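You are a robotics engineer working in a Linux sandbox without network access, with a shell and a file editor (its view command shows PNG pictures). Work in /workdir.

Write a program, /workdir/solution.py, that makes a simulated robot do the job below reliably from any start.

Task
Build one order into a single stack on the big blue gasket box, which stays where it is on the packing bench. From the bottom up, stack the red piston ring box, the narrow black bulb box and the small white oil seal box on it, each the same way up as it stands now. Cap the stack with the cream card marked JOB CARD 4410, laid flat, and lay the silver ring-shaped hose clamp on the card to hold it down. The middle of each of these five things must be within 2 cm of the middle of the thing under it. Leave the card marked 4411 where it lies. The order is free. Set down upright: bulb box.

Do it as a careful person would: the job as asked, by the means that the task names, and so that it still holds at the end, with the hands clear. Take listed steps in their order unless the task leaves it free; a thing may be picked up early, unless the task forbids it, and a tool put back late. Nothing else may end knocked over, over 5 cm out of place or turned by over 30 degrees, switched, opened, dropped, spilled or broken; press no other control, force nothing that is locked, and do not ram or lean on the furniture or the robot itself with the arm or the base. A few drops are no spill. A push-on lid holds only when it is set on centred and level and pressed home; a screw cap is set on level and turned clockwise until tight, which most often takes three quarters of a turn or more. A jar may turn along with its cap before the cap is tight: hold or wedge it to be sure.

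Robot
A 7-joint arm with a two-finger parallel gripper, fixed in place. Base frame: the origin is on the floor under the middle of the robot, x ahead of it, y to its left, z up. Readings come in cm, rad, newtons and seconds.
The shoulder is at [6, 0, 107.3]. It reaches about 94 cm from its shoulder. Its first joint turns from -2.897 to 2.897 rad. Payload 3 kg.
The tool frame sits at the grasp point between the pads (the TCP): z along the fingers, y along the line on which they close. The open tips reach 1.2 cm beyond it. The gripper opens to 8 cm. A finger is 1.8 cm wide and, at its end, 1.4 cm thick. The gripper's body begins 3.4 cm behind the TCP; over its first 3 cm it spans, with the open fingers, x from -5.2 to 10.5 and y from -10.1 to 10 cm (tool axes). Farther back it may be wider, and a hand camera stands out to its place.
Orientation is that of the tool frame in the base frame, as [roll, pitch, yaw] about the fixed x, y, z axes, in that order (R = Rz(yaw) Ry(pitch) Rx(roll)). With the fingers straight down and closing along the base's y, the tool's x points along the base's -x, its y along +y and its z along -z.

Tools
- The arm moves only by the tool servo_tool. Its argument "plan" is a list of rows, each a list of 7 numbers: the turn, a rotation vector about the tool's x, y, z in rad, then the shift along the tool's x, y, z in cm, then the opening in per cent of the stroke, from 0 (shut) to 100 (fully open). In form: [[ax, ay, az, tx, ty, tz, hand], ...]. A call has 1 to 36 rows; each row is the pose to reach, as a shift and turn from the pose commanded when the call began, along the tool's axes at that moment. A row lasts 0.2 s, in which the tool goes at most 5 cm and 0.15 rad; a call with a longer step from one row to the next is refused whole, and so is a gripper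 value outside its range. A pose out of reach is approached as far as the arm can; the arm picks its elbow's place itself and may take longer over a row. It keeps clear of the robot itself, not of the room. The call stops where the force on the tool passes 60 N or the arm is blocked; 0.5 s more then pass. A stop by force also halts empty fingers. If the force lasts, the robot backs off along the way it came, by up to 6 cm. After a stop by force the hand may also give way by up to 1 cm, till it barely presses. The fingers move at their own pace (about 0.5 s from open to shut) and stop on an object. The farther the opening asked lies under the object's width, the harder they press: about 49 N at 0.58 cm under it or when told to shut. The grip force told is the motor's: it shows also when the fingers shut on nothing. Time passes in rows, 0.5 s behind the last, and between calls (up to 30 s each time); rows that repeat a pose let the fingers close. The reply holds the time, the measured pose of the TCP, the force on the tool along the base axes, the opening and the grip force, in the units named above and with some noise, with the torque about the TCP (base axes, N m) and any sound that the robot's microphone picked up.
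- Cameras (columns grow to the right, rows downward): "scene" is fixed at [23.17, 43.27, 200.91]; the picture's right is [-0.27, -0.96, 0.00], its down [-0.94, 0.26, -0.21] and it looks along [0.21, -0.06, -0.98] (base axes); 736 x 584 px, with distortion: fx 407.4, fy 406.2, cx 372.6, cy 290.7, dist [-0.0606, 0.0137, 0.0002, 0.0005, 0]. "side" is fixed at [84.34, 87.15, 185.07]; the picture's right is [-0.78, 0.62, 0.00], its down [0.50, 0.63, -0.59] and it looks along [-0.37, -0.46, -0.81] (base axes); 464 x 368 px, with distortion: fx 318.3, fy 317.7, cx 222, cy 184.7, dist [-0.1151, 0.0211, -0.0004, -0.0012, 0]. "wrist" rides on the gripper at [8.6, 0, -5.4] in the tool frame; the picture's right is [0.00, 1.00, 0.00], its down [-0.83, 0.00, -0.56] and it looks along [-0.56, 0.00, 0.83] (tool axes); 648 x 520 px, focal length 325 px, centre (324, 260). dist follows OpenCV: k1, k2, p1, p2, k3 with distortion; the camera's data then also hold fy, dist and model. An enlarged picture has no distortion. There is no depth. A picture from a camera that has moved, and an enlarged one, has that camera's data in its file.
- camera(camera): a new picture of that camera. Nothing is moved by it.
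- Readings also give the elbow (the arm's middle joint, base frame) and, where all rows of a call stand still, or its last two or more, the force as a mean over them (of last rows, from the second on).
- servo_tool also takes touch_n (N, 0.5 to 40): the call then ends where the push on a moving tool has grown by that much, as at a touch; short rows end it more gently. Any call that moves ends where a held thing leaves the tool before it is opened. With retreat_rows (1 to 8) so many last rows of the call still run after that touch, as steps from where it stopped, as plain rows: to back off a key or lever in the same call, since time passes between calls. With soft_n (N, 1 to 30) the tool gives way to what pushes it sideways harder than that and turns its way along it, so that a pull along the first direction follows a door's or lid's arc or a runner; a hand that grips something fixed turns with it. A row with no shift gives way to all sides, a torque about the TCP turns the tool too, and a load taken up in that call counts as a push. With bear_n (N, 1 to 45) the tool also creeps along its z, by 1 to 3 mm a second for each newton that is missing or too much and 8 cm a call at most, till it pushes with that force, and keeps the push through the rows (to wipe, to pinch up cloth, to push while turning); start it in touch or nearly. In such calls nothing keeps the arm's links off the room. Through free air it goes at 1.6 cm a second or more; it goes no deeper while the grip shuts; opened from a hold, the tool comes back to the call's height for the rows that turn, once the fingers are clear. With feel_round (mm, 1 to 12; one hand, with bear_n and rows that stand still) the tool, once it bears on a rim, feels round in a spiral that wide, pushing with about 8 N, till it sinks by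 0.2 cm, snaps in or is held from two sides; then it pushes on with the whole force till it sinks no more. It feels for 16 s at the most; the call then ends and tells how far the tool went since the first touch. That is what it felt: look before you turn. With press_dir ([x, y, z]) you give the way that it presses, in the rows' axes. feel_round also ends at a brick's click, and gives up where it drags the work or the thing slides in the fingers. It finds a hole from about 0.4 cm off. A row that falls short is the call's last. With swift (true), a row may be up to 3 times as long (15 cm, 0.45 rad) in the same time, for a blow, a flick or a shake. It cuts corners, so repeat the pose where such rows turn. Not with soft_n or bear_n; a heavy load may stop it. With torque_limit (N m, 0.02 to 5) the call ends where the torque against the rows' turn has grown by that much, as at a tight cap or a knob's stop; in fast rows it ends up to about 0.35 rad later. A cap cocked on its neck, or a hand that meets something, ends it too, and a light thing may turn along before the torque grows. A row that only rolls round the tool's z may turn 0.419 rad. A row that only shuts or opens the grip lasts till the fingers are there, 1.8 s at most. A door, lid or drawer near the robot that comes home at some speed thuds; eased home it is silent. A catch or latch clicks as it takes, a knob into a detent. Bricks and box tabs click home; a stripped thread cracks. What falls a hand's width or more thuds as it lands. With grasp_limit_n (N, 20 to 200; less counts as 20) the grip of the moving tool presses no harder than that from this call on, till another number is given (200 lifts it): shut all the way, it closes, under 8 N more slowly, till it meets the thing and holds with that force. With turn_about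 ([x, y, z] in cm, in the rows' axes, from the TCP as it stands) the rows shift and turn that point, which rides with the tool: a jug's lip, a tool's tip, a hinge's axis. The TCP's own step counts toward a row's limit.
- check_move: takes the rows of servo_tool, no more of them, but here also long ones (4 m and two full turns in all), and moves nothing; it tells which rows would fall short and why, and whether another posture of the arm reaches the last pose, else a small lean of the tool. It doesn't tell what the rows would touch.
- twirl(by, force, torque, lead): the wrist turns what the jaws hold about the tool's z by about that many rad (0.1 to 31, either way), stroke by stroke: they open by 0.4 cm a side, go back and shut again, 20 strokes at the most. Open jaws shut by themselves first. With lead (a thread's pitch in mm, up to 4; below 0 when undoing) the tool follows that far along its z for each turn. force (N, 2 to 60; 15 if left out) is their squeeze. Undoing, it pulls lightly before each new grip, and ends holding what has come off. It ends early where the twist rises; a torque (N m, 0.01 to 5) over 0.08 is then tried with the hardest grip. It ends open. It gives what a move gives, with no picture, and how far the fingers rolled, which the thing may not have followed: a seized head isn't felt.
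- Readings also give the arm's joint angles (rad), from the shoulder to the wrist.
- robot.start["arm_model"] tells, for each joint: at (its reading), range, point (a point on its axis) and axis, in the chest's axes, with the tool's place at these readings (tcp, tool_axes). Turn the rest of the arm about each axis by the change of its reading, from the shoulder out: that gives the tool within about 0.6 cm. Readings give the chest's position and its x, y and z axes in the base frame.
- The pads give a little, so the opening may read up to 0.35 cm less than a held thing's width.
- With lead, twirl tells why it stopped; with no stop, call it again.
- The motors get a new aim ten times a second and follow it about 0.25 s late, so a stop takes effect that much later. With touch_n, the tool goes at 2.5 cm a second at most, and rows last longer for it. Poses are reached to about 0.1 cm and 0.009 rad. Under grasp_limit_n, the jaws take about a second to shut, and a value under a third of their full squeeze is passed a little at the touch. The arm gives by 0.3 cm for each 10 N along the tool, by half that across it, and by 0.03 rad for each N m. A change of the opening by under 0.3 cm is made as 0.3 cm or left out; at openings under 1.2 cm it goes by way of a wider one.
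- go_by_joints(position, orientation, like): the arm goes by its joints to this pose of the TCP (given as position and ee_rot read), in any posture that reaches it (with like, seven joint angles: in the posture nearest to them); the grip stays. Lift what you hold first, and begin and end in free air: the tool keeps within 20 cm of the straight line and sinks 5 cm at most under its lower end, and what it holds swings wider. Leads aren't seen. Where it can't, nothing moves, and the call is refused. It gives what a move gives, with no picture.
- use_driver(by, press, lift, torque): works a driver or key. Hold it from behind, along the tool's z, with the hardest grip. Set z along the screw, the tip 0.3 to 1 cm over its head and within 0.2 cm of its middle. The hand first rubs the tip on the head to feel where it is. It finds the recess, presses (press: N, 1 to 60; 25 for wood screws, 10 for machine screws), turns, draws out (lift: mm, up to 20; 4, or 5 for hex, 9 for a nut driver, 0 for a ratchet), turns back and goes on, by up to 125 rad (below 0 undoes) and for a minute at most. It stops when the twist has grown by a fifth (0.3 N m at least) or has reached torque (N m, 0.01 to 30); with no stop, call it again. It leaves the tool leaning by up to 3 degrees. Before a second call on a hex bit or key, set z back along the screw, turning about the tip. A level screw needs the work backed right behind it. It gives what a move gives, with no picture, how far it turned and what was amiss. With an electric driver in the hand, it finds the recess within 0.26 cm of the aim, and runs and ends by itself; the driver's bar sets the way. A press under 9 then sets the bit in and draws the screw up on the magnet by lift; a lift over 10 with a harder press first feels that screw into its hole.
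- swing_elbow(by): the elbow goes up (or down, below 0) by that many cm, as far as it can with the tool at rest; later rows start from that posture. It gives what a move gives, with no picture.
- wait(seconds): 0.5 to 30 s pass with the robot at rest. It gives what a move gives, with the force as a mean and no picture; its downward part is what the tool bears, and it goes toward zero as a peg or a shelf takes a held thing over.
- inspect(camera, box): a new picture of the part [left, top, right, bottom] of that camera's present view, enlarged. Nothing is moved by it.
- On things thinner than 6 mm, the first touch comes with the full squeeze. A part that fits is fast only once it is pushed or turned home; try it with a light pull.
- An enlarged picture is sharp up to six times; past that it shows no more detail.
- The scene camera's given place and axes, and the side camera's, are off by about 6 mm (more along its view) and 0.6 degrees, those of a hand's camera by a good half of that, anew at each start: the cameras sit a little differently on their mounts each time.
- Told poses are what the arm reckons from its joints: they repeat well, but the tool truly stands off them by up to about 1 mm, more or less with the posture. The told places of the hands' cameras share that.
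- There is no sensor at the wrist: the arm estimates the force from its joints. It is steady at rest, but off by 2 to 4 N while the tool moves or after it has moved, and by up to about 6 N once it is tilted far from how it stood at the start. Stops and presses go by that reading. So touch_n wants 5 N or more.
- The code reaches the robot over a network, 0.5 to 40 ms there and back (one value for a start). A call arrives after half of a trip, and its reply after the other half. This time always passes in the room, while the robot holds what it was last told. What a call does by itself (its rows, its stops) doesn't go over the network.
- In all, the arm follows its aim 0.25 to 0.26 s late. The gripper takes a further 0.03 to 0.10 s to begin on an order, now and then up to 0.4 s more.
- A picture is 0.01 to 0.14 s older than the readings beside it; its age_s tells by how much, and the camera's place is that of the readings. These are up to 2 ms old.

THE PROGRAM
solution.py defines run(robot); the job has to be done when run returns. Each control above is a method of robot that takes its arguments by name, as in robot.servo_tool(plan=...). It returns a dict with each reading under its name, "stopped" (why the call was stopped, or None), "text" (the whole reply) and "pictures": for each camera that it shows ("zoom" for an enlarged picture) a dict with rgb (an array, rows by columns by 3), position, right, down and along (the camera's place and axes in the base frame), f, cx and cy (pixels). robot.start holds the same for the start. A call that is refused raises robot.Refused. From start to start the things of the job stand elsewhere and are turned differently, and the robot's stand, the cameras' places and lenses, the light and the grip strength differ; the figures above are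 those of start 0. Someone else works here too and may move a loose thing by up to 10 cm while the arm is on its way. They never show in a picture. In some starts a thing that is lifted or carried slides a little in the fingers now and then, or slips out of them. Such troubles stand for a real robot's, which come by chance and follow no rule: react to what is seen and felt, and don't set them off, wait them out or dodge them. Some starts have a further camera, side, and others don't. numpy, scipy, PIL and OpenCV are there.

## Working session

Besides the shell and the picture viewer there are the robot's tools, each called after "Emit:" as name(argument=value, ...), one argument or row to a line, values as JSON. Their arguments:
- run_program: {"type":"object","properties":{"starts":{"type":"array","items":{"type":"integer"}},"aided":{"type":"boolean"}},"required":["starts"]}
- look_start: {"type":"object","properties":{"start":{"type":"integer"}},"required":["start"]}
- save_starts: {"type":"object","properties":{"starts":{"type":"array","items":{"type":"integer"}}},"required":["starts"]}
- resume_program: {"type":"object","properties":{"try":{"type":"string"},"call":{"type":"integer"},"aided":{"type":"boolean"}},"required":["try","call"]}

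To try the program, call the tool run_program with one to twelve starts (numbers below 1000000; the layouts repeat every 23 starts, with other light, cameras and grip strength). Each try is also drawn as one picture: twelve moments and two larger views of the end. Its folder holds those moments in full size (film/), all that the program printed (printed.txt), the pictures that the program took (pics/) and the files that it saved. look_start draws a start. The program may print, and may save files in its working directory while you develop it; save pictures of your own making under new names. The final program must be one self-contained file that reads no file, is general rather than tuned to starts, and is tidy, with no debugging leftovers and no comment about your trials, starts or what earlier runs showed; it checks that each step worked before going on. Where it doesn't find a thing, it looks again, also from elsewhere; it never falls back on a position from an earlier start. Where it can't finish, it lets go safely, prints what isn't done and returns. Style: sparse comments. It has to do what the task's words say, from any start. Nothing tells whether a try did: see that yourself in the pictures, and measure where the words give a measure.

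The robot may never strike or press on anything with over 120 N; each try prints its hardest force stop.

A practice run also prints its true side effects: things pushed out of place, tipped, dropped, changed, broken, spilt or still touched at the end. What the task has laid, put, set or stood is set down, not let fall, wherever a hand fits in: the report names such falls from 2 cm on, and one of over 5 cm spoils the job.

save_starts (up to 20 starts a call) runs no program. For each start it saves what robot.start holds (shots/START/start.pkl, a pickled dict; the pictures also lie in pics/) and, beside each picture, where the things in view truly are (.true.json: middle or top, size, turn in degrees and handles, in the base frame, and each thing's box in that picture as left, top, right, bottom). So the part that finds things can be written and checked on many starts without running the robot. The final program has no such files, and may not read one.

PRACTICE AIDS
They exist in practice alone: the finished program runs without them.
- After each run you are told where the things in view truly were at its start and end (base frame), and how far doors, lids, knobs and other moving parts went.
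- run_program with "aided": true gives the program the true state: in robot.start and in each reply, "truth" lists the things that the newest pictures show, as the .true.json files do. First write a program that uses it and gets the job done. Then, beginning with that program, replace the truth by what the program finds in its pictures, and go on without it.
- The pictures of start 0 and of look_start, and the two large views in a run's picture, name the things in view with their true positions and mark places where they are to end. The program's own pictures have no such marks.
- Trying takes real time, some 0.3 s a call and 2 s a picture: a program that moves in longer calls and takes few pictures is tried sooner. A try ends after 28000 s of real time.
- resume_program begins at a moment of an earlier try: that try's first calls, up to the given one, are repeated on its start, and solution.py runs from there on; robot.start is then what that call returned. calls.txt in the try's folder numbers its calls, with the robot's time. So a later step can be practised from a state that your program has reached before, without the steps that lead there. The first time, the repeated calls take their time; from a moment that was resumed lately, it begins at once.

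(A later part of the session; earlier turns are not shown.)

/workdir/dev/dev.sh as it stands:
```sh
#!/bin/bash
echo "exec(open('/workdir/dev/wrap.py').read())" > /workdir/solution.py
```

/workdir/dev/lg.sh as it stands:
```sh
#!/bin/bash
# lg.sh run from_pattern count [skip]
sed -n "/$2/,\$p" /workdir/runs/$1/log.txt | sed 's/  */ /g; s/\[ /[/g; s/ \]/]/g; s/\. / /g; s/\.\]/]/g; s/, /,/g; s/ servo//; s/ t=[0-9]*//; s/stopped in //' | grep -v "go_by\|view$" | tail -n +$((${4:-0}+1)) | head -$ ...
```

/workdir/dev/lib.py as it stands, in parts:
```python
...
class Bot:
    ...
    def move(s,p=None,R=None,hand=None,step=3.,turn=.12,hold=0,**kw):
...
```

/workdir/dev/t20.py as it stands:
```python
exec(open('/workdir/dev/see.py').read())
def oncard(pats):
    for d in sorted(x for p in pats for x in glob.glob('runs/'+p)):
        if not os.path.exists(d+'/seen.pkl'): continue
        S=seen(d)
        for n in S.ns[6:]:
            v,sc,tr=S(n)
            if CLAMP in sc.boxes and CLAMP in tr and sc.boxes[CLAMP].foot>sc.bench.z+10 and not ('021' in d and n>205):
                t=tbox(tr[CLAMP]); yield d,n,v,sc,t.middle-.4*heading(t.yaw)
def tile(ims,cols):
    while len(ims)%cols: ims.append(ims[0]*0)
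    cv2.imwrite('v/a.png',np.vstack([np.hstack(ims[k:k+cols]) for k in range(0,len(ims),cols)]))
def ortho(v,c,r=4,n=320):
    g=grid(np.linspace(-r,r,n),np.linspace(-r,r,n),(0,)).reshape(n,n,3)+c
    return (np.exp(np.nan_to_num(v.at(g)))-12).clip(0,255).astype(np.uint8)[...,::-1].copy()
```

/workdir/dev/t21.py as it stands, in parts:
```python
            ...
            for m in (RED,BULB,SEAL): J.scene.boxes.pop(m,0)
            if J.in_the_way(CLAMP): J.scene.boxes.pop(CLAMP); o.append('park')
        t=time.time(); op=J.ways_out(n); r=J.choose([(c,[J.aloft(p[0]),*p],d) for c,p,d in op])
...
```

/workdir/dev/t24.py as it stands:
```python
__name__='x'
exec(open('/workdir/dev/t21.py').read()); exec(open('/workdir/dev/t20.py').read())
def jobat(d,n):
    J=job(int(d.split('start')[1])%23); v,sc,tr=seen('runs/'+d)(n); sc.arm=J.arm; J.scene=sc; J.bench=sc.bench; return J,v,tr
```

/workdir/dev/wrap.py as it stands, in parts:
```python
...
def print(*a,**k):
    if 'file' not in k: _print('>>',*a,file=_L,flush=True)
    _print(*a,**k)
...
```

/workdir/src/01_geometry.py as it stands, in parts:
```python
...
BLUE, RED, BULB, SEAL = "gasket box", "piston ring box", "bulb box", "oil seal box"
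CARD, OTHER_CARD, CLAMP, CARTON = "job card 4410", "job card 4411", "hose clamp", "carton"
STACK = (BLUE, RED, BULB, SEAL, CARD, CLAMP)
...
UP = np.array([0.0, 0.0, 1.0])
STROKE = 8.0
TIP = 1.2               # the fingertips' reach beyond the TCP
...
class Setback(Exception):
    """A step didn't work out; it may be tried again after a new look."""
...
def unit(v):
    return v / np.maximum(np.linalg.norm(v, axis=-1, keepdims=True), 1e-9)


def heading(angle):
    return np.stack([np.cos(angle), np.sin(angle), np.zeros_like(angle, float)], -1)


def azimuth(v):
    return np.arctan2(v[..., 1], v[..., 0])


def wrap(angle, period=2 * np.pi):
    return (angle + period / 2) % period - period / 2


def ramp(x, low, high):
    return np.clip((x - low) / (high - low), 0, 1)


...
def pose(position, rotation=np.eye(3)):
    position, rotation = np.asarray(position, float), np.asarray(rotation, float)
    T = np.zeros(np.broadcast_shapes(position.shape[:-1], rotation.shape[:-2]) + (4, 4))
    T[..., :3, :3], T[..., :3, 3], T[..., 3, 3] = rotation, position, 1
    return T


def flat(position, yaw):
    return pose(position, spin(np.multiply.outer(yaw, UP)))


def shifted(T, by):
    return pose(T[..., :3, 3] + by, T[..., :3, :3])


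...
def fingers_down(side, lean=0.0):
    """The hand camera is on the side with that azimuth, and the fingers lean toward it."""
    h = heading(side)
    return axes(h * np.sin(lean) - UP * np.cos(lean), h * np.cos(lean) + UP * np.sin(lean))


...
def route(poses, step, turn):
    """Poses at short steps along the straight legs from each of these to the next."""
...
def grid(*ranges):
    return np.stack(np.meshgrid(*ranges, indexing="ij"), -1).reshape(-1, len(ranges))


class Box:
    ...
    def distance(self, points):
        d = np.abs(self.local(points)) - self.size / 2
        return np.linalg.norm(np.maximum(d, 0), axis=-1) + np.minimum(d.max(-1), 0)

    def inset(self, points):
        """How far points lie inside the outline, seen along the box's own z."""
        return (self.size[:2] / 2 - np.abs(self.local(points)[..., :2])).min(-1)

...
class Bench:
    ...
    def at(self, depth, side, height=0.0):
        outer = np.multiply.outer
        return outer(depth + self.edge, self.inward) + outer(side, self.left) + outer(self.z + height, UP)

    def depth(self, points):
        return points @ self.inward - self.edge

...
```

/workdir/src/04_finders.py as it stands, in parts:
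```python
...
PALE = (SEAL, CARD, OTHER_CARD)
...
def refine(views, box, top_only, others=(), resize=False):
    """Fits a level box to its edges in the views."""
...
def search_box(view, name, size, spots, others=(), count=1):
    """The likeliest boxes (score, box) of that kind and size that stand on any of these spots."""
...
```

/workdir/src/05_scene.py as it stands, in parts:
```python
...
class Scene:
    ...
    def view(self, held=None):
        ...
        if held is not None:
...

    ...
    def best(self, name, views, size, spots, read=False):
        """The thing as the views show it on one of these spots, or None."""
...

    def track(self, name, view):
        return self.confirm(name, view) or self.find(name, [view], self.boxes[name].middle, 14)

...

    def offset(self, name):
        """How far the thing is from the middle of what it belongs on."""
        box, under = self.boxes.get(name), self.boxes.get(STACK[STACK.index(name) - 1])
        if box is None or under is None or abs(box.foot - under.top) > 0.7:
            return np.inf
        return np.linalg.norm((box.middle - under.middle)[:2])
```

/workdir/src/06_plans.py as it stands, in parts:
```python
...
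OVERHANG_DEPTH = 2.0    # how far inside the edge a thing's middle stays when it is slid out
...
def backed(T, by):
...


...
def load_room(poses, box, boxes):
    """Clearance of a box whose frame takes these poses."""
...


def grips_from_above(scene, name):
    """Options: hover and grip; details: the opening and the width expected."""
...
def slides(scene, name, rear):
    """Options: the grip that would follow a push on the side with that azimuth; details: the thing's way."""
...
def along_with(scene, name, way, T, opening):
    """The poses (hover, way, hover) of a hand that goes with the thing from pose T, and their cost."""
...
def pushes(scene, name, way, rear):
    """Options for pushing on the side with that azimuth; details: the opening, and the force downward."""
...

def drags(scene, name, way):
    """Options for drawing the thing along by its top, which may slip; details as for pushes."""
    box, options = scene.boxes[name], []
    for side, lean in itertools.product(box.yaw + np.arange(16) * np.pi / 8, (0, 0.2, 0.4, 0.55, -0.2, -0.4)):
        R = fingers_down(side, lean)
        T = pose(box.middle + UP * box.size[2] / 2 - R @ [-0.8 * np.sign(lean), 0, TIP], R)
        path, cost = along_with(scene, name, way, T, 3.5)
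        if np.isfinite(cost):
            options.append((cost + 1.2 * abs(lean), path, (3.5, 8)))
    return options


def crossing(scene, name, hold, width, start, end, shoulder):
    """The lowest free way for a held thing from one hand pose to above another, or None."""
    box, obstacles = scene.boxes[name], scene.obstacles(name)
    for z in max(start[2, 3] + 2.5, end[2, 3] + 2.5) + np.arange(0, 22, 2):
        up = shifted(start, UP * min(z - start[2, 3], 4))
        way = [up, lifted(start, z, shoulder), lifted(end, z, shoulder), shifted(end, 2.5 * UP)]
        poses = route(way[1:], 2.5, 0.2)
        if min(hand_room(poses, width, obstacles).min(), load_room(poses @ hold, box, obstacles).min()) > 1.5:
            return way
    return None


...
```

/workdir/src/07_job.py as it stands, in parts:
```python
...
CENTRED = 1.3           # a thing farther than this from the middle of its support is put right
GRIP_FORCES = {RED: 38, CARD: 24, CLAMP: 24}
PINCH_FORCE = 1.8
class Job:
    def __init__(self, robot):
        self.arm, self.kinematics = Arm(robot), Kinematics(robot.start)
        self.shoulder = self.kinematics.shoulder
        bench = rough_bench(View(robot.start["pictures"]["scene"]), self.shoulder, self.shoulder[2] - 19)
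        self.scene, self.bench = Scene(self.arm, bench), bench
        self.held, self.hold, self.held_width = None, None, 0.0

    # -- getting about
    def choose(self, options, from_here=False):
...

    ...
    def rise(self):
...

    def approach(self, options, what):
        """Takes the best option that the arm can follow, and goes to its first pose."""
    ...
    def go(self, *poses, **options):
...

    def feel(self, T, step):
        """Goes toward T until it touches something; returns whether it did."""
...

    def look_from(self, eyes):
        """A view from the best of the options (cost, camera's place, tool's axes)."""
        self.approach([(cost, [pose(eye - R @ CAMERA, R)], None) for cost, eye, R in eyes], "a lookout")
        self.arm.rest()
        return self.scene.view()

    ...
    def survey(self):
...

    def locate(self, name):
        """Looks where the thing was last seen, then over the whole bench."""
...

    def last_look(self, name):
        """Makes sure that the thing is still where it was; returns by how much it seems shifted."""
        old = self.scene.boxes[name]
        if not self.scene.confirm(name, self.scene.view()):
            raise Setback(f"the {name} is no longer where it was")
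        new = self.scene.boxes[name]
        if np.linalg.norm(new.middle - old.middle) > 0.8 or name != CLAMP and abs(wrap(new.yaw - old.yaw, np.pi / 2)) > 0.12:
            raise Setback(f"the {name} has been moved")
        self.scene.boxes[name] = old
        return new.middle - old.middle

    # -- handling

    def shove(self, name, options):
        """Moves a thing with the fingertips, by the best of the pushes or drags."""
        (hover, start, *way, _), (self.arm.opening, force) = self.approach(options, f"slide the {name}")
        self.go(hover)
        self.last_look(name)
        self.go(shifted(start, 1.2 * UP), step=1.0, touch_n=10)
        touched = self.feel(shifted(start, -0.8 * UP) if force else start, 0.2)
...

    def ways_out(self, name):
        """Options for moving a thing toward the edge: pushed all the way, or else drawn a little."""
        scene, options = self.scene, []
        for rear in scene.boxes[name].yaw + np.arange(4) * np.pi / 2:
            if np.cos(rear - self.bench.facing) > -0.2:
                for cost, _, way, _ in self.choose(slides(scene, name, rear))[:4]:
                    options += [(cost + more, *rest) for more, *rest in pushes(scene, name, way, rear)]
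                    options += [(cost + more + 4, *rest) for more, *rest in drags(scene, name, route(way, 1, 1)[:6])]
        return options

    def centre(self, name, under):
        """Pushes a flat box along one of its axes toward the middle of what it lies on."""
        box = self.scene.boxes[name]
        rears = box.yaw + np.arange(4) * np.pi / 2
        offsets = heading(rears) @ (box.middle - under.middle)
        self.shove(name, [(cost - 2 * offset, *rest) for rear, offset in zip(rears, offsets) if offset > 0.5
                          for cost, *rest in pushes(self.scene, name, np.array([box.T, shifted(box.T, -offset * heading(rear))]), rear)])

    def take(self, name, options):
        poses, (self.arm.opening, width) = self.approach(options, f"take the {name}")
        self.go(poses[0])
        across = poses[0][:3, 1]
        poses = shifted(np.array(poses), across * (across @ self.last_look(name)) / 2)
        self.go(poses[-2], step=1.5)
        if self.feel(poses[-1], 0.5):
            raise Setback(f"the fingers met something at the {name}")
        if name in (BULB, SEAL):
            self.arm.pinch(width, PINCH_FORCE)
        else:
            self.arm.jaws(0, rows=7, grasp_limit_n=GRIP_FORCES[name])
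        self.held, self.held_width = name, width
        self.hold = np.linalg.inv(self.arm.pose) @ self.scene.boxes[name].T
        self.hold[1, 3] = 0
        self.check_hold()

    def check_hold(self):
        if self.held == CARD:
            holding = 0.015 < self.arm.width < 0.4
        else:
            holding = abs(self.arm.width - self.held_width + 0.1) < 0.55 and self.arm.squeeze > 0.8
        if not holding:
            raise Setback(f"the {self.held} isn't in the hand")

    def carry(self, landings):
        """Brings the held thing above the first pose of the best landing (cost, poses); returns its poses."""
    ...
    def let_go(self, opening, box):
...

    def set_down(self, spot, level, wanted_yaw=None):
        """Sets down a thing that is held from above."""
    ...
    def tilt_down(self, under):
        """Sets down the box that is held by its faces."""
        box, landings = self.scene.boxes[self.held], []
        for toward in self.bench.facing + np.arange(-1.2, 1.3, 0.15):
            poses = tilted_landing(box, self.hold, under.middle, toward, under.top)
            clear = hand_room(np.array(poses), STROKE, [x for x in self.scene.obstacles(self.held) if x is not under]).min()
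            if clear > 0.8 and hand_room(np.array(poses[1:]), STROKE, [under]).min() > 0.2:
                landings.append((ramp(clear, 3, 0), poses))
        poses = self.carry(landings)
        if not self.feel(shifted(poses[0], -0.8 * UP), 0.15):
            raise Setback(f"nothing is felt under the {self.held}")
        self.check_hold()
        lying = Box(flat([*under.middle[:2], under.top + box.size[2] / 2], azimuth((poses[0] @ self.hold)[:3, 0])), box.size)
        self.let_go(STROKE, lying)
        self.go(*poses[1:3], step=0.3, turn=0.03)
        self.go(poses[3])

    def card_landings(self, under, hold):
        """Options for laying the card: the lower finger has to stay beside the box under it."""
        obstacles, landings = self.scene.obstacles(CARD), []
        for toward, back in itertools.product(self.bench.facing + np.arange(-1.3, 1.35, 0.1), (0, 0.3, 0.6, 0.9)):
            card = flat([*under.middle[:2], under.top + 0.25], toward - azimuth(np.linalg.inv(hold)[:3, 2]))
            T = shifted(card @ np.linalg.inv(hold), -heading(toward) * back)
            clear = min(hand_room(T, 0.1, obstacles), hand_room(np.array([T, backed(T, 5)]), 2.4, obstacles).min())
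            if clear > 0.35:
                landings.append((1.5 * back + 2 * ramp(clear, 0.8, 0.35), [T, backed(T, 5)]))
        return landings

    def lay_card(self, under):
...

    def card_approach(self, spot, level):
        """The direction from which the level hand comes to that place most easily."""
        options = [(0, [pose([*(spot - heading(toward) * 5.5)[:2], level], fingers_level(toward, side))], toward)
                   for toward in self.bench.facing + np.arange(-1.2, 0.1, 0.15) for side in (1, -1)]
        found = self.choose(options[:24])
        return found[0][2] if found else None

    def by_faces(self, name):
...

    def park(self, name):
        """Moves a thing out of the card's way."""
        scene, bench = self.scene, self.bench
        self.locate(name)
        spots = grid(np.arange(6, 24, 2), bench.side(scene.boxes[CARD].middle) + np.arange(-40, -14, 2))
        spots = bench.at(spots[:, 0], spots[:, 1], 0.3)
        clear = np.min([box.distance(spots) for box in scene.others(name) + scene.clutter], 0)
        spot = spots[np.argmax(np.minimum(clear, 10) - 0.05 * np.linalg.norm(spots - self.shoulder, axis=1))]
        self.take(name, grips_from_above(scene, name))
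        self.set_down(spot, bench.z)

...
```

```bash
cd /workdir && python - <<'E'
def sub(f,a,b):
    s=open(f).read(); assert s.count(a)==1,(f,a,s.count(a)); open(f,'w').write(s.replace(a,b))
def cut(f,a,b,new):
    s=open(f).read(); i=s.index(a); j=s.index(b,i) if b else len(s); open(f,'w').write(s[:i]+new+s[j:])
open('dev/ed.py','w').write('''def sub(f,a,b):
    s=open(f).read(); assert s.count(a)==1,(f,a,s.count(a)); open(f,'w').write(s.replace(a,b))
def cut(f,a,b,new):
    s=open(f).read(); i=s.index(a); j=s.index(b,i) if b else len(s); open(f,'w').write(s[:i]+new+s[j:])
G,A,C,F,S,P,J=['src/'+n for n in ('01_geometry.py','02_arm.py','03_camera.py','04_finders.py','05_scene.py','06_plans.py','07_job.py')]
''')
exec(open('dev/ed.py').read())
sub(S,'''    def track(self''','''    def shift_seen(self, name, view):
        """How far the thing seems shifted in a close view, which may show little of it; None if it is gone."""
        old, others = self.boxes[name], self.others(name)
        near, far = (self.spots(name, old.size, old.middle, radius, old.foot) for radius in (1.8, 8))
        if name == CLAMP:
            box = self.best(name, [view], old.size, near)
            return None if box is None else box.middle - old.middle
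        found = search_box(view, name, old.size, near, others) + search_box(view, name, old.size, far, others)
        score, box = max(found, key=lambda item: item[0])
        if score < 0.2:
            return None
        box = refine([view], box, name in PALE, others)
        return box.middle - old.middle if abs(wrap(box.yaw - old.yaw, np.pi / 2)) < 0.12 else None

    def track(self''')
sub(S,'''    def offset(self''','''    def load_on(self, name, but=None):
        """The topmost of the things that lie on this one, or None."""
        box = self.boxes[name]
        above = [other for other in STACK[1:] if other in self.boxes and other not in (name, but)
                 and self.boxes[other].foot > box.top - 0.02 - min(0.7, box.height / 3)
                 and box.inset(self.boxes[other].middle) > -1]
        return max(above, key=lambda other: self.boxes[other].top, default=None)

    def offset(self''')
cut(P,'def drags','def crossing','''def drags(scene, name, shift):
    """Options for drawing the thing along by its top, which may slip; details as for pushes."""
    box, options = scene.boxes[name], []
    way = np.array([box.T, shifted(box.T, shift)])
    for side, lean, ahead in itertools.product(np.arange(16) * np.pi / 8, (0, 0.2, 0.4, 0.55, 0.65, -0.2, -0.4), (0, 1.5, 3)):
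        R = fingers_down(side, lean)
        T = pose(box.middle + ahead * unit(shift) + UP * box.size[2] / 2 - R @ [-0.8 * np.sign(lean), 0, TIP], R)
        path, cost = along_with(scene, name, way, T, 2.0)
        if np.isfinite(cost):
            options.append((cost + 1.2 * abs(lean) + 2 * (lean > 0.6) + 0.4 * ahead, path, (2.0, 8)))
    return options


''')
cut(J,'    def last_look','    # -- handling','''    def last_look(self, name):
        """Makes sure that the thing is still where it was; returns by how much it seems shifted."""
        middle, shift = self.scene.boxes[name].middle, self.scene.shift_seen(name, self.view())
        if shift is not None and np.linalg.norm(shift) < 0.8:
            return shift
        if np.linalg.norm(middle - self.doubted.pop(name, np.inf)) < 0.5:
            return np.zeros(3)      # a better view has shown it here since the same doubt
        self.doubted[name] = middle
        raise Setback(f"the {name} seems to have been moved")

''')
sub(J,'''    def look_from(self''','''    def view(self):
        if self.held is None:
            return self.scene.view()
        self.scene.boxes[self.held] = Box(self.arm.pose @ self.hold, self.scene.boxes[self.held].size)
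        return self.scene.view(self.scene.boxes[self.held])

    def look_from(self''')
sub(J,'''        self.held, self.hold, self.held_width = None, None, 0.0
''','''        self.held, self.hold, self.held_width, self.taken_from = None, None, 0.0, None
        self.doubted, self.corrections = {}, dict.fromkeys(STACK, 0)
''')
cut(J,'    def ways_out','    def take','''    def ways_out(self, name):
        """Options for a thing's way over the edge: pushed all along, else drawn a little, else pushed back first."""
        scene, bench, box, options = self.scene, self.bench, self.scene.boxes[name], []
        obstacles = scene.others(name) + scene.clutter

        def free(shift):
            return load_room(route([box.T, shifted(box.T, shift)], 1, 1)[1:], box, obstacles).min() > 0.3

        for rear in box.yaw + np.arange(4) * np.pi / 2:
            if np.cos(rear - bench.facing) > -0.2:
                for cost, _, way, _ in self.choose(slides(scene, name, rear))[:4]:
                    options += [(cost + more, *rest) for more, *rest in pushes(scene, name, way, rear)]
            elif bench.depth(box.middle) < 7 and free(-5 * heading(rear)):
                way = np.array([box.T, shifted(box.T, -5 * heading(rear))])
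                options += [(cost + 12, *rest) for cost, *rest in pushes(scene, name, way, rear)]
        for away in bench.facing + np.arange(-0.9, 1, 0.3):
            if bench.depth(box.middle) > 9 and free(-5 * heading(away)):
                detour = abs(wrap(away - azimuth(box.middle - self.shoulder))) + abs(away - bench.facing)
                options += [(cost + detour + 6, *rest) for cost, *rest in drags(scene, name, -5 * heading(away))]
        return options

    def centre(self, name, under):
        """Moves a flat box toward the middle of what it lies on."""
        scene, box = self.scene, self.scene.boxes[name]
        shift = (under.middle - box.middle) * [1, 1, 0]
        options = [(cost + 2.5, *rest) for cost, *rest in drags(scene, name, shift)]
        for rear in box.yaw + np.arange(4) * np.pi / 2:
            if -heading(rear) @ unit(shift) > 0.6:
                way = np.array([box.T, shifted(box.T, heading(rear) * (heading(rear) @ shift))])
                options += pushes(scene, name, way, rear)
        self.shove(name, options)

''')
sub(J,'''        self.held, self.held_width = name, width
''','''        self.held, self.held_width, self.taken_from = name, width, (self.arm.pose, opening)
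''')
sub(J,'''        poses, (self.arm.opening, width) = self.approach(options, f"take the {name}")
''','''        poses, (opening, width) = self.approach(options, f"take the {name}")
        self.arm.opening = opening
''')
sub(J,'''        if not holding:
            raise Setback(f"the {self.held} isn't in the hand")
''','''        if not holding:
            name, self.held = self.held, None
            raise Setback(f"the {name} isn't in the hand")
''')
sub(J,'''                self.check_hold()
                return poses[count:]''','''                self.check_hold()
                self.view()
                return poses[count:]''')
sub(J,'''            if clear > 0.8 and hand_room(np.array(poses[1:]), STROKE, [under]).min() > 0.2:
                landings.append((ramp(clear, 3, 0), poses))''','''            if clear > 0.8 and hand_room(route(poses, 0.5, 0.1), STROKE, [under]).min() > 0.3:
                landings.append((ramp(clear, 3, 0), poses))''')
sub(J,'''        self.go(*poses[1:3], step=0.3, turn=0.03)
        self.go(poses[3])''','''        self.go(*poses[1:-1], step=0.3, turn=0.03)
        self.go(poses[-1])''')
cut(J,'    def park(self',None,'''    def grab(self, name):
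        if name in (RED, CARD):
            self.by_faces(name)
        else:
            self.take(name, grips_from_above(self.scene, name))

    def park(self, name):
        """Puts a thing aside, clear of the ways of those that have to be slid."""
        scene, bench = self.scene, self.bench
        self.locate(name)
        spots = grid((OVERHANG_DEPTH + 0.9,) if name == CARD else np.arange(8, 21, 2), bench.side(self.shoulder) + np.arange(-44, 45, 2))
        spots = bench.at(spots[:, 0], spots[:, 1], 0.3)
        lanes = [self.lane(other) for other in (RED, CARD) if other != name and other in scene.boxes]
        clear = np.min([box.distance(spots) for box in scene.others(name) + scene.clutter + lanes], 0)
        spot = spots[np.argmax(np.minimum(clear, 11) - 0.08 * np.linalg.norm(spots - scene.boxes[name].middle, axis=1))]
        self.grab(name)
        if name == CARD:
            self.lay_card(spot, bench.z)
        else:
            self.set_down(spot, bench.z)

    def lane(self, name):
        """The ground that a thing, and the fingers behind it, pass on the way to the edge."""
        box, bench = self.scene.boxes[name], self.bench
        reach = np.abs(np.array([bench.inward, bench.left]) @ box.T[:3, :3]) @ box.size / 2
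        length = bench.depth(box.middle) + reach[0] + 2.5
        return Box(flat(bench.at(length / 2, bench.side(box.middle), 1), bench.facing), (length, 2 * reach[1], 2))

    def in_the_way(self, name):
        """What has to be put aside before this thing can be stacked, or None."""
        scene, support = self.scene, STACK[STACK.index(name) - 1]
        found = [scene.load_on(name), scene.load_on(support, but=name)]
        if name in (RED, CARD) and scene.boxes[name].foot < self.bench.z + 0.5:
            found += [other for other in (BULB, SEAL, CLAMP) if other in scene.boxes
                      and load_room(scene.boxes[other].T, scene.boxes[other], [self.lane(name)]) < 1.0]
        return next(filter(None, found), None)

    def stack(self, name):
        scene, support = self.scene, STACK[STACK.index(name) - 1]
        if np.isfinite(scene.offset(name)):
            self.corrections[name] += 1
            if name == RED:
                return self.centre(RED, scene.boxes[BLUE])
        self.grab(name)
        under = scene.boxes[support]
        if name == RED:
            self.tilt_down(under)
        elif name == CARD:
            self.lay_card(under.middle, under.top)
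        else:
            self.set_down(under.middle, under.top, self.card_approach(under.middle, under.top + 3) if name == SEAL else None)
        self.locate(name)

    def put_back(self):
        T, opening = self.taken_from
        if not self.arm.is_at(T, 0.5):
            self.carry([(0, [T])])
            self.feel(T, 0.2)
        self.let_go(opening, Box(T @ self.hold, self.scene.boxes[self.held].size))

    def recover(self):
        """Frees the hand after a setback."""
        try:
            if self.held:
                self.put_back()
        except Setback:
            if self.held:
                self.feel(shifted(self.arm.pose, UP * (self.bench.z - self.arm.pose[2, 3])), 0.4)
                self.let_go(STROKE, Box(self.arm.pose @ self.hold, self.scene.boxes[self.held].size))
        if self.arm.pose[2, 3] < self.bench.z + 25:
            self.arm.jaws(max(self.arm.width, min(STROKE, self.held_width + 2.4)))
            self.arm.move(backed(self.arm.pose, 5), step=1.0)

    def undone(self):
        """What isn't on its support, or is far enough off its middle to be worth putting right."""
        def limit(name):
            settled = name in self.scene.boxes and self.scene.load_on(name) or self.corrections[name] > 1
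            return LIMIT if settled else CENTRED
        return [name for name in STACK[1:] if self.scene.offset(name) > limit(name)]

    def step(self):
        name = self.undone()[0]
        for needed in (STACK[STACK.index(name) - 1], name):
            if needed == name or needed not in self.scene.boxes:
                self.locate(needed)
        if self.undone()[:1] == [name]:
            blocker = self.in_the_way(name)
            self.park(blocker) if blocker else self.stack(name)

    def work(self):
        self.survey()
        for _ in range(12):
            if not self.undone():
                break
            try:
                self.step()
            except Setback as setback:
                print(f"Trying again: {setback}.")
                self.recover()
        self.rise()
        print("Not done:", self.undone())


def run(robot):
    Job(robot).work()
''')
sub(J,'''GRIP_FORCES =''','''LIMIT = 1.9             # the same, where that would mean unstacking
GRIP_FORCES =''')
cut(J,'    def card_landings','    def card_approach','''    def lay_card(self, spot, level):
        T, away = self.carry(card_landings(self.scene, self.hold, spot, level))
        self.feel(T, 0.25)
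        self.let_go(2.4, Box(shifted(T @ self.hold, -0.22 * UP), self.scene.boxes[CARD].size))
        self.go(away, step=0.7)

''')
open(P,'a').write('''

def card_landings(scene, hold, spot, level):
    """Landings (cost, poses) for the card; the lower finger has to stay beside what it is laid on."""
    hand, obstacles, landings = np.linalg.inv(hold), scene.obstacles(CARD), []
    for toward, back in itertools.product(scene.bench.facing + np.arange(-1.3, 1.35, 0.1), (0, 0.3, 0.6, 0.9)):
        card = flat([*spot[:2], level + 0.25], toward - azimuth(hand[:3, 2]))
        T = card @ shifted(hand, back * unit(hand[:3, 3] * [1, 1, 0]))
        clear = min(hand_room(T, 0.1, obstacles), hand_room(np.array([T, backed(T, 5)]), 2.4, obstacles).min())
        if clear > 0.35:
            landings.append((1.5 * back + 2 * ramp(clear, 0.8, 0.35), [T, backed(T, 5)]))
    return landings
''')
sub('dev/t21.py',"if J.in_the_way(CLAMP): J.scene","J.scene.boxes[SEAL]=J.scene.boxes[BLUE]\n            if CLAMP in J.scene.boxes and load_room(J.scene.boxes[CLAMP].T,J.scene.boxes[CLAMP],[J.lane(CARD)])<1: J.scene")
E
dev/dev.sh; python dev/t21.py
```

```text
0 | pist 2.7 (6.0, 0) l0.42 n10 1s | job  2.8 (3.0, 12) l0.42 n10 4s
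1 | pist 0.8 (6.0, 0) l0.08 n8 0s | park | job  2.5 (3.0, 12) l0.2 n10 3s
2 | pist 2.2 (6.0, 0) l0.42 n8 3s | job  2.6 (3.0, 12) l0.3 n10 2s
3 | pist 2.3 (6.0, 0) l0.42 n10 3s | job  2.2 (3.0, 12) l0.08 n10 2s
4 | pist 1.0 (6.0, 0) l0.08 n12 3s | park | job  1.6 (3.0, 12) l0.08 n10 3s
5 | pist 1.6 (6.0, 0) l0.08 n10 0s | park | job  2.4 (3.0, 12) l0.3 n10 3s
6 | pist 1.0 (6.0, 0) l0.08 n9 1s | job  1.8 (3.0, 12) l0.08 n10 4s
7 | pist 8.0 (2.0, 8) l0.4 n5 2s | job  2.9 (3.0, 12) l0.42 n10 4s
8 | pist 1.1 (6.0, 0) l0.08 n12 3s | job  1.6 (3.0, 12) l0.08 n10 3s
9 | pist 1.9 (6.0, 0) l0.08 n12 1s | park | job  2.3 (3.0, 12) l0.3 n10 4s
10 | pist 9.0 (2.0, 8) l0.4 n5 4s | park | job  2.5 (3.0, 12) l0.2 n10 4s
11 | pist 2.1 (6.0, 0) l0.08 n11 3s | park | job  1.7 (3.0, 12) l0.08 n10 3s
12 | pist 2.4 (6.0, 0) l0.3 n14 3s | job  2.0 (3.0, 12) l0.08 n10 2s
13 | pist 1.3 (6.0, 0) l0.08 n8 3s | job  2.1 (3.0, 12) l0.08 n10 4s
14 | pist 3.1 (6.0, 0) l0.55 n10 1s | job  4.9 (3.0, 12) l0.55 n10 4s
15 | pist 8.5 (2.0, 8) l0.55 n5 5s | job  2.3 (3.0, 12) l0.2 n10 4s
16 | pist 7.6 (2.0, 8) l0.4 n5 3s | park | job  3.3 (3.0, 12) l0.55 n10 3s
17 | pist 1.7 (6.0, 0) l0.08 n13 2s | job  1.4 (3.0, 12) l0.08 n10 3s
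18 | pist 2.5 (6.0, 0) l0.42 n9 3s | job  1.6 (3.0, 12) l0.08 n10 4s
19 | pist 0.8 (6.0, 0) l0.08 n10 3s | job  1.4 (3.0, 12) l0.08 n10 2s
20 | pist 1.3 (6.0, 0) l0.08 n13 3s | job  2.3 (3.0, 12) l0.2 n10 3s
21 | pist 0.8 (6.0, 0) l0.08 n6 3s | job  1.6 (3.0, 12) l0.08 n10 3s
22 | pist 2.3 (6.0, 0) l0.3 n6 3s | park | job  1.8 (3.0, 12) l0.08 n10 3s
```

Emit:
run_program(
  starts=[76,79,83,84,85,73,74,78],
  aided=true,
)

```text
start 76: the program ran to its end; ended at 402 s after 238 calls; force stops 0; side effects: none; picture: runs/037_start76/film.png
truly, at the start (base frame, cm): piston ring box middle [84.4, 36.8, 89.0], turned 111.0 degrees; gasket set box middle [58.1, 36.5, 89.2], turned -135.0 degrees; bulb box middle [29.5, 71.0, 91.5], turned -149.0 degrees; oil seal box middle [43.6, 51.5, 89.0], turned -79.0 degrees; job card middle [35.4, 74.8, 87.5], turned -48.0 degrees; hose clamp middle [50.3, 67.6, 88.1], turned -20.0 degrees
truly, at the end (base frame, cm): piston ring box middle [58.0, 36.7, 92.5], turned 102.0 degrees; gasket set box middle [58.1, 36.5, 89.2], turned -135.0 degrees; bulb box middle [58.1, 36.7, 98.0], turned -149.0 degrees; oil seal box middle [58.1, 36.7, 103.5], turned -117.0 degrees; job card middle [58.1, 36.8, 105.0], turned -44.0 degrees; hose clamp middle [58.6, 36.6, 105.6], turned -17.0 degrees
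truly, parts that move: label printer print button slides from 0 (shut) to 6 (open) mm: -0 at the start, -0 to -0 on the way, -0 at the end; label printer lid turns from 0 (shut) to 95 (open) degrees: -0 at the start, -0 to -0 on the way, -0 at the end; packing bench top centre drawer slides from 0 (shut) to 400 (open) mm: 0 at the start, 0 to 0 on the way, 0 at the end; packing bench middle centre drawer slides from 0 (shut) to 400 (open) mm: 0 at the start, 0 to 0 on the way, 0 at the end; packing bench bottom centre drawer slides from 0 (shut) to 400 (open) mm: 0 at the start, 0 to 0 on the way, 0 at the end; packing bench middle left drawer slides from 0 (shut) to 400 (open) mm: 0 at the start, 0 to 0 on the way, 0 at the end; packing bench top left drawer slides from 0 (shut) to 400 (open) mm: 0 at the start, 0 to 0 on the way, 0 at the end
Trying again: the job card 4410 seems to have been moved.
Not done: []

start 79: the program ran to its end; ended at 428 s after 247 calls; force stops 0; side effects: none; picture: runs/037_start79/film.png
truly, at the start (base frame, cm): piston ring box middle [87.0, 36.7, 88.9], turned -93.0 degrees; gasket set box middle [63.0, 40.5, 89.2], turned -125.0 degrees; bulb box middle [41.8, 51.2, 91.4], turned -97.0 degrees; oil seal box middle [54.0, 53.5, 88.9], turned -41.0 degrees; job card middle [39.3, 70.4, 87.4], turned -46.0 degrees; hose clamp middle [29.7, 69.4, 88.0], turned -79.0 degrees
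truly, at the end (base frame, cm): piston ring box middle [62.9, 40.6, 92.4], turned -118.0 degrees; gasket set box middle [63.0, 40.5, 89.2], turned -125.0 degrees; bulb box middle [62.7, 40.7, 97.9], turned -97.0 degrees; oil seal box middle [62.7, 40.8, 103.4], turned -24.0 degrees; job card middle [62.6, 40.7, 104.9], turned -36.0 degrees; hose clamp middle [62.5, 40.4, 105.6], turned -79.0 degrees; shipping box middle [78.1, 62.2, 93.9], turned -46.0 degrees
truly, parts that move: label printer print button slides from 0 (shut) to 6 (open) mm: -0 at the start, -0 to -0 on the way, -0 at the end; label printer lid turns from 0 (shut) to 95 (open) degrees: -0 at the start, -0 to -0 on the way, -0 at the end; packing bench top centre drawer slides from 0 (shut) to 400 (open) mm: 0 at the start, 0 to 0 on the way, 0 at the end; packing bench middle centre drawer slides from 0 (shut) to 400 (open) mm: 0 at the start, 0 to 0 on the way, 0 at the end; packing bench top left drawer slides from 0 (shut) to 400 (open) mm: 0 at the start, 0 to 0 on the way, 0 at the end
Not done: []

start 83: the program ran to its end; ended at 262 s after 169 calls; force stops 0; side effects: none; picture: runs/037_start83/film.png
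truly, at the start (base frame, cm): piston ring box middle [85.9, 18.8, 89.0], turned -164.0 degrees; gasket set box middle [64.2, 45.4, 89.2], turned 131.0 degrees; bulb box middle [35.5, 71.1, 91.5], turned 138.0 degrees; oil seal box middle [37.5, 84.6, 89.0], turned 138.0 degrees; job card middle [22.0, 83.3, 87.5], turned -38.0 degrees; hose clamp middle [49.2, 68.4, 88.1], turned -9.0 degrees
truly, at the end (base frame, cm): piston ring box middle [85.4, 18.7, 89.0], turned -164.0 degrees; gasket set box middle [64.2, 45.4, 89.2], turned 131.0 degrees; bulb box middle [35.5, 71.1, 91.5], turned 138.0 degrees; oil seal box middle [37.5, 84.6, 89.0], turned 138.0 degrees; job card middle [22.0, 83.3, 87.5], turned -38.0 degrees; hose clamp middle [49.2, 68.4, 88.1], turned -9.0 degrees; label printer print button middle [99.1, 49.1, 97.3], slid to -0.0 (shut 0.0, open 0.6)
truly, parts that move: label printer print button slides from 0 (shut) to 6 (open) mm: -0 at the start, -0 to -0 on the way, -0 at the end; parcel scale platform slides from -1 (shut) to 8 (open) mm: -0 at the start, -0 to -0 on the way, -0 at the end; label printer lid turns from 0 (shut) to 95 (open) degrees: -0 at the start, -0 to -0 on the way, -0 at the end
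Trying again: the piston ring box seems to have been moved.
Trying again: the fingers don't come down as they should at the piston ring box.
Trying again: the piston ring box seems to have been moved.
Trying again: the fingers don't come down as they should at the piston ring box.
Trying again: the piston ring box seems to have been moved.
Trying again: the fingers don't come down as they should at the piston ring box.
Trying again: the piston ring box seems to have been moved.
Trying again: the fingers don't come down as they should at the piston ring box.
Trying again: the piston ring box seems to have been moved.
Trying again: the fingers don't come down as they should at the piston ring box.
Trying again: the piston ring box seems to have been moved.
Trying again: the fingers don't come down as they should at the piston ring box.
Not done: ['piston ring box', 'bulb box', 'oil seal box', 'job card 4410', 'hose clamp']

start 84: the program ran to its end; ended at 398 s after 228 calls; force stops 0; side effects: none; picture: runs/037_start84/film.png
truly, at the start (base frame, cm): piston ring box middle [92.9, 17.8, 89.3], turned -57.0 degrees; gasket set box middle [59.0, 40.0, 89.6], turned -96.0 degrees; bulb box middle [38.8, 67.3, 91.8], turned -57.0 degrees; oil seal box middle [37.6, 54.5, 89.3], turned -141.0 degrees; job card middle [26.3, 74.4, 87.9], turned -43.0 degrees; hose clamp middle [46.4, 64.1, 88.4], turned 135.0 degrees
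truly, at the end (base frame, cm): piston ring box middle [59.0, 40.0, 92.8], turned -9.0 degrees; gasket set box middle [59.0, 40.0, 89.6], turned -96.0 degrees; bulb box middle [59.0, 40.0, 98.3], turned -58.0 degrees; oil seal box middle [59.1, 40.0, 103.8], turned -112.0 degrees; job card middle [59.1, 40.0, 105.4], turned -45.0 degrees; hose clamp middle [58.7, 40.3, 106.0], turned 136.0 degrees; shipping box middle [65.4, 67.9, 94.3], turned -43.0 degrees
truly, parts that move: packing bench top centre drawer slides from 0 (shut) to 400 (open) mm: 0 at the start, 0 to 0 on the way, 0 at the end; label printer print button slides from 0 (shut) to 6 (open) mm: -0 at the start, -0 to -0 on the way, -0 at the end; label printer lid turns from 0 (shut) to 95 (open) degrees: -0 at the start, -0 to -0 on the way, -0 at the end; packing bench top right drawer slides from 0 (shut) to 400 (open) mm: 0 at the start, 0 to 0 on the way, 0 at the end; parcel scale platform slides from -1 (shut) to 8 (open) mm: -0 at the start, -0 to -0 on the way, -0 at the end; packing bench middle right drawer slides from 0 (shut) to 400 (open) mm: 0 at the start, 0 to 0 on the way, 0 at the end; packing bench middle centre drawer slides from 0 (shut) to 400 (open) mm: 0 at the start, 0 to 0 on the way, 0 at the end; packing bench top left drawer slides from 0 (shut) to 400 (open) mm: 0 at the start, 0 to 0 on the way, 0 at the end
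Not done: []

start 85: the program ran to its end; ended at 422 s after 249 calls; force stops 0; side effects: none; picture: runs/037_start85/film.png
truly, at the start (base frame, cm): piston ring box middle [85.4, 28.4, 89.1], turned 51.0 degrees; gasket set box middle [65.1, 33.0, 89.4], turned -120.0 degrees; bulb box middle [26.6, 70.7, 91.6], turned -44.0 degrees; oil seal box middle [41.9, 61.3, 89.1], turned -21.0 degrees; job card middle [27.9, 79.2, 87.6], turned -43.0 degrees; hose clamp middle [21.2, 75.6, 88.2], turned 5.0 degrees
truly, at the end (base frame, cm): piston ring box middle [65.1, 33.2, 92.6], turned 54.0 degrees; gasket set box middle [65.1, 33.0, 89.4], turned -120.0 degrees; bulb box middle [65.1, 33.2, 98.1], turned -66.0 degrees; oil seal box middle [65.1, 33.3, 103.6], turned -22.0 degrees; job card middle [65.1, 33.3, 105.1], turned -44.0 degrees; hose clamp middle [65.5, 33.4, 105.8], turned 5.0 degrees
truly, parts that move: label printer print button slides from 0 (shut) to 6 (open) mm: -0 at the start, -0 to -0 on the way, -0 at the end; label printer lid turns from 0 (shut) to 95 (open) degrees: -0 at the start, -0 to -0 on the way, -0 at the end; packing bench top centre drawer slides from 0 (shut) to 400 (open) mm: 0 at the start, 0 to 0 on the way, 0 at the end; packing bench top left drawer slides from 0 (shut) to 400 (open) mm: 0 at the start, 0 to 0 on the way, 0 at the end
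Trying again: the job card 4410 seems to have been moved.
Not done: []

start 73: the program ran to its end; ended at 419 s after 276 calls; force stops 0; side effects: none; picture: runs/037_start73/film.png
truly, at the start (base frame, cm): piston ring box middle [75.3, 4.9, 90.1], turned 91.0 degrees; gasket set box middle [68.0, 26.4, 90.4], turned 132.0 degrees; bulb box middle [38.5, 50.0, 92.6], turned -33.0 degrees; oil seal box middle [49.7, 43.9, 90.1], turned 61.0 degrees; job card middle [33.7, 61.4, 88.7], turned -48.0 degrees; hose clamp middle [24.7, 50.9, 89.2], turned 10.0 degrees
truly, at the end (base frame, cm): piston ring box middle [67.9, 26.3, 93.6], turned 52.0 degrees; gasket set box middle [68.0, 26.4, 90.4], turned 132.0 degrees; bulb box middle [68.0, 26.4, 99.1], turned -33.0 degrees; oil seal box middle [68.0, 26.4, 104.6], turned 64.0 degrees; job card middle [68.0, 26.4, 106.2], turned -40.0 degrees; hose clamp middle [68.4, 26.5, 106.8], turned 15.0 degrees; shipping box middle [72.2, 51.9, 95.1], turned -48.0 degrees
truly, parts that move: label printer print button slides from 0 (shut) to 6 (open) mm: -0 at the start, -0 to -0 on the way, -0 at the end; packing bench top centre drawer slides from 0 (shut) to 400 (open) mm: 0 at the start, 0 to 0 on the way, 0 at the end; packing bench middle centre drawer slides from 0 (shut) to 400 (open) mm: 0 at the start, 0 to 0 on the way, 0 at the end; label printer lid turns from 0 (shut) to 95 (open) degrees: -0 at the start, -0 to -0 on the way, -0 at the end; packing bench bottom centre drawer slides from 0 (shut) to 400 (open) mm: 0 at the start, 0 to 0 on the way, 0 at the end; packing bench top left drawer slides from 0 (shut) to 400 (open) mm: 0 at the start, 0 to 0 on the way, 0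 at the end; packing bench middle left drawer slides from 0 (shut) to 400 (open) mm: 0 at the start, 0 to 0 on the way, 0 at the end
Trying again: the bulb box isn't in the hand.
Not done: []

start 74: the program ran to its end; ended at 353 s after 219 calls; force stops 0; side effects: none; picture: runs/037_start74/film.png
truly, at the start (base frame, cm): piston ring box middle [79.9, 13.9, 88.8], turned 84.0 degrees; gasket set box middle [61.5, 41.1, 89.0], turned -84.0 degrees; bulb box middle [12.5, 73.6, 91.3], turned 110.0 degrees; oil seal box middle [44.0, 59.6, 88.8], turned -50.0 degrees; job card middle [27.2, 75.6, 87.3], turned -42.0 degrees; hose clamp middle [36.4, 78.6, 87.9], turned -85.0 degrees
truly, at the end (base frame, cm): piston ring box middle [61.5, 41.4, 92.3], turned 91.0 degrees; gasket set box middle [61.6, 41.2, 89.0], turned -84.0 degrees; bulb box middle [61.6, 41.4, 97.8], turned 110.0 degrees; oil seal box middle [61.6, 41.3, 103.3], turned -21.0 degrees; job card middle [61.6, 41.3, 104.8], turned -43.0 degrees; hose clamp middle [61.2, 40.9, 105.4], turned -113.0 degrees; shipping box middle [66.4, 70.0, 93.8], turned -42.0 degrees
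truly, parts that move: label printer print button slides from 0 (shut) to 6 (open) mm: -0 at the start, -0 to -0 on the way, -0 at the end; label printer lid turns from 0 (shut) to 95 (open) degrees: -0 at the start, -0 to -0 on the way, -0 at the end; packing bench top centre drawer slides from 0 (shut) to 400 (open) mm: 0 at the start, 0 to 0 on the way, 0 at the end; packing bench top left drawer slides from 0 (shut) to 400 (open) mm: 0 at the start, 0 to 0 on the way, 0 at the end
Trying again: the hose clamp seems to have been moved.
Not done: []

start 78: the program ran to its end; ended at 384 s after 239 calls; force stops 0; side effects: none; picture: runs/037_start78/film.png
truly, at the start (base frame, cm): piston ring box middle [81.7, 15.6, 90.5], turned -167.0 degrees; gasket set box middle [56.7, 41.4, 90.7], turned 11.0 degrees; bulb box middle [42.4, 75.5, 93.0], turned 92.0 degrees; oil seal box middle [36.8, 54.0, 90.5], turned 27.0 degrees; job card middle [27.1, 75.3, 89.0], turned -41.0 degrees; hose clamp middle [17.3, 68.8, 89.6], turned -118.0 degrees
truly, at the end (base frame, cm): piston ring box middle [57.1, 41.2, 94.0], turned 152.0 degrees; gasket set box middle [57.1, 42.2, 90.7], turned 11.0 degrees; bulb box middle [57.2, 41.1, 99.5], turned 92.0 degrees; oil seal box middle [57.2, 41.1, 105.0], turned 71.0 degrees; job card middle [57.2, 41.1, 106.5], turned -36.0 degrees; hose clamp middle [57.1, 40.7, 107.1], turned -113.0 degrees
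truly, parts that move: packing bench top centre drawer slides from 0 (shut) to 400 (open) mm: 0 at the start, 0 to 0 on the way, 0 at the end; label printer print button slides from 0 (shut) to 6 (open) mm: -0 at the start, -0 to -0 on the way, -0 at the end; label printer lid turns from 0 (shut) to 95 (open) degrees: -0 at the start, -0 to -0 on the way, -0 at the end; packing bench middle centre drawer slides from 0 (shut) to 400 (open) mm: 0 at the start, 0 to 0 on the way, 0 at the end; packing bench top right drawer slides from 0 (shut) to 400 (open) mm: 0 at the start, 0 to 0 on the way, 0 at the end; packing bench top left drawer slides from 0 (shut) to 400 (open) mm: 0 at the start, 0 to 0 on the way, 0 at the end; packing bench middle left drawer slides from 0 (shut) to 400 (open) mm: 0 at the start, 0 to 0 on the way, 0 at the end
Not done: []
```

```bash
cd /workdir; dev/lg.sh 037_start83 "stack pist" 24; echo; dev/lg.sh 037_start73 "stack bulb" 48 | cut -c1-110 | awk 'NR<9||NR>28'; echo;  dev/lg.sh 037_start78 "^carry" 10
```

```text
stack piston ring box
 choose 17 -> 17 cost 0.88 (least 0.04) q [-0.56 0.63 0.63 2 2.3 0.9 -1.4] 0.2s
 choose 6 -> 6 cost 1.57 (least 0.14) q [-0.23 1.12 0.05 1.01 1.51 1.58 -0.57] 0.0s
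shove piston ring box
 choose 100 -> 8 cost 3.13 (least 1.04) q [0.26 0.72 -0.04 0.99 0.07 0.88 -0.08] 0.4s
 #32 n=8 p=[92.4 20.57 95.68] F=[-2 0 -1] w=5.96 g=0 T[85.9,18.8,89.0] y-164 t0 
last_look piston ring box
>> Trying again: the piston ring box seems to have been moved.
recover
 #34 n=3 p=[92.39 20.59 95.72] F=[-1 0 -1] w=5.96 g=0 T[85.9,18.8,89.0] y-164 t0 
 #35 n=6 p=[89.85 19.86 100.01] F=[-1 -1 0] w=5.96 g=0 T[85.9,18.8,89.0] y-164 t0 
locate piston ring box
 #36 n=7 p=[86.07 18.99 115.54] F=[-1 1 -0] w=5.96 g=0 T[85.9,18.8,89.0] y-164 t0 
stack piston ring box
 choose 17 -> 17 cost 0.93 (least 0.04) q [-0.56 0.63 0.63 2 2.3 0.9 -1.4] 0.3s
 choose 6 -> 6 cost 1.47 (least 0.14) q [-0.23 1.12 0.05 1.01 1.51 1.58 -0.57] 0.1s
shove piston ring box
 choose 100 -> 8 cost 3.06 (least 1.09) q [0.26 0.72 -0.04 0.99 0.07 0.88 -0.08] 1.0s
 #43 n=8 p=[92.33 20.73 95.8] F=[-1 -1 -1] w=5.96 g=0 T[85.9,18.8,89.0] y-164 t0 
last_look piston ring box
 #45 n=6 p=[92.32 20.63 91.68] F=[-2 -1 1] w=5.96 g=0 T[85.9,18.8,89.0] y-164 t0 touch=10 
 #46 n=7 p=[92.33 20.61 91.19] F=[-1 1 -1] w=5.96 g=0 T[85.9,18.8,89.0] y-164 t0 touch=6 STOP row 7: touch
>> Trying again: the fingers don't come down as they should at the piston ring box.
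recover

stack bulb box
take bulb box
 choose 64 -> 24 cost 0.14 (least 0.00) q [0.66 0.11 0.36 1.69 -0.04 1.35 0.03] 0.1s
 #69 n=7 p=[38.51 49.86 101.17] F=[-0 0 -0] w=7.41 g=0 T[38.5,50.0,92.6] y-33 t0 
last_look bulb box
 #71 n=2 p=[38.61 49.9 101.18] F=[-0 0 -1] w=7.41 g=0 T[38.5,50.0,92.6] y-33 t0 
 #72 n=15 p=[38.58 49.89 94.63] F=[-2 0 0] w=7.41 g=0 T[38.5,50.0,92.6] y-33 t0 touch=6 
 #73 n=3 p=[38.57 49.9 94.64] F=[-2 -0 0] w=5.89 g=0 T[38.5,50.0,92.6] y-33 t0 grasp=20 
 #94 n=2 p=[38.58 49.85 94.63] F=[-2 -0 0] w=5.60 g=0 T[38.5,50.0,92.6] y-33 t0 
 #95 n=2 p=[38.58 49.85 94.63] F=[-2 -0 0] w=5.89 g=0 T[38.5,50.0,92.6] y-33 t0 
 #96 n=2 p=[38.58 49.85 94.63] F=[-2 -0 0] w=5.60 g=0 T[38.5,50.0,92.6] y-33 t0 
 #97 n=2 p=[38.58 49.85 94.63] F=[-2 -0 0] w=5.89 g=0 T[38.5,50.0,92.6] y-33 t0 
 #98 n=2 p=[38.58 49.85 94.63] F=[-2 -0 0] w=5.60 g=0 T[38.5,50.0,92.6] y-33 t0 
 #99 n=2 p=[38.58 49.85 94.63] F=[-2 -0 0] w=5.89 g=0 T[38.5,50.0,92.6] y-33 t0 
 #100 n=2 p=[38.58 49.85 94.63] F=[-2 -0 0] w=5.60 g=0 T[38.5,50.0,92.6] y-33 t0 
 #101 n=2 p=[38.58 49.85 94.63] F=[-2 -0 0] w=5.89 g=0 T[38.5,50.0,92.6] y-33 t0 
 #102 n=2 p=[38.58 49.85 94.63] F=[-2 -0 0] w=5.60 g=0 T[38.5,50.0,92.6] y-33 t0 
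 #103 n=2 p=[38.58 49.85 94.63] F=[-2 -0 0] w=5.89 g=0 T[38.5,50.0,92.6] y-33 t0 
 #104 n=2 p=[38.58 49.85 94.63] F=[-2 -0 0] w=5.60 g=0 T[38.5,50.0,92.6] y-33 t0 
 #105 n=2 p=[38.58 49.85 94.63] F=[-2 -0 0] w=5.89 g=0 T[38.5,50.0,92.6] y-33 t0 
 #106 n=2 p=[38.58 49.85 94.63] F=[-2 -0 0] w=5.60 g=0 T[38.5,50.0,92.6] y-33 t0 
 #107 n=2 p=[38.58 49.85 94.63] F=[-2 -0 0] w=5.89 g=0 T[38.5,50.0,92.6] y-33 t0 
 #108 n=2 p=[38.58 49.85 94.63] F=[-2 -0 0] w=5.60 g=0 T[38.5,50.0,92.6] y-33 t0 
 #109 n=2 p=[38.58 49.85 94.63] F=[-2 -0 0] w=5.89 g=0 T[38.5,50.0,92.6] y-33 t0 
 #110 n=2 p=[38.58 49.85 94.63] F=[-2 -0 0] w=5.60 g=0 T[38.5,50.0,92.6] y-33 t0 
 #111 n=2 p=[38.58 49.85 94.63] F=[-2 -0 0] w=5.89 g=0 T[38.5,50.0,92.6] y-33 t0 
 #112 n=2 p=[38.58 49.85 94.63] F=[-2 -0 0] w=5.60 g=0 T[38.5,50.0,92.6] y-33 t0 
 #113 n=2 p=[38.58 49.85 94.63] F=[-2 -0 0] w=5.89 g=0 T[38.5,50.0,92.6] y-33 t0 

carry
 choose 9 -> 7 cost 0.60 (least 0.24) q [-0.3 0.87 0.16 1.57 1.66 1.34 -0.9] 0.1s
 #51 n=5 p=[78.94 6.05 94.64] F=[0 -4 3] w=3.29 g=28 T[80.8,10.5,92.8] y156 t27 
 #52 n=22 p=[55.91 39.41 101.94] F=[1 -1 2] w=3.27 g=28 T[56.9,42.0,97.6] y157 t63 
 #54 n=21 p=[55.89 39.38 101.89] F=[-0 -1 4] w=3.27 g=28 T[56.9,42.0,97.5] y157 t63 touch=6 STOP row 4: touch
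 #55 n=21 p=[55.89 39.39 101.88] F=[0 -2 4] w=3.27 g=28 T[56.9,42.0,97.5] y157 t62 touch=6 STOP row 3: touch
let_go
 #56 n=5 p=[55.97 39.42 101.85] F=[1 -1 3] w=7.96 g=0 T[56.4,40.8,97.1] y157 t46 
 #57 n=34 p=[55.27 37.98 96.6] F=[-0 -0 1] w=7.96 g=0 T[55.4,38.6,95.4] y156 t17 
 #58 n=3 p=[54.05 35.3 101.82] F=[-0 0 1] w=7.96 g=0 T[54.5,36.1,94.0] y153 t0 
```

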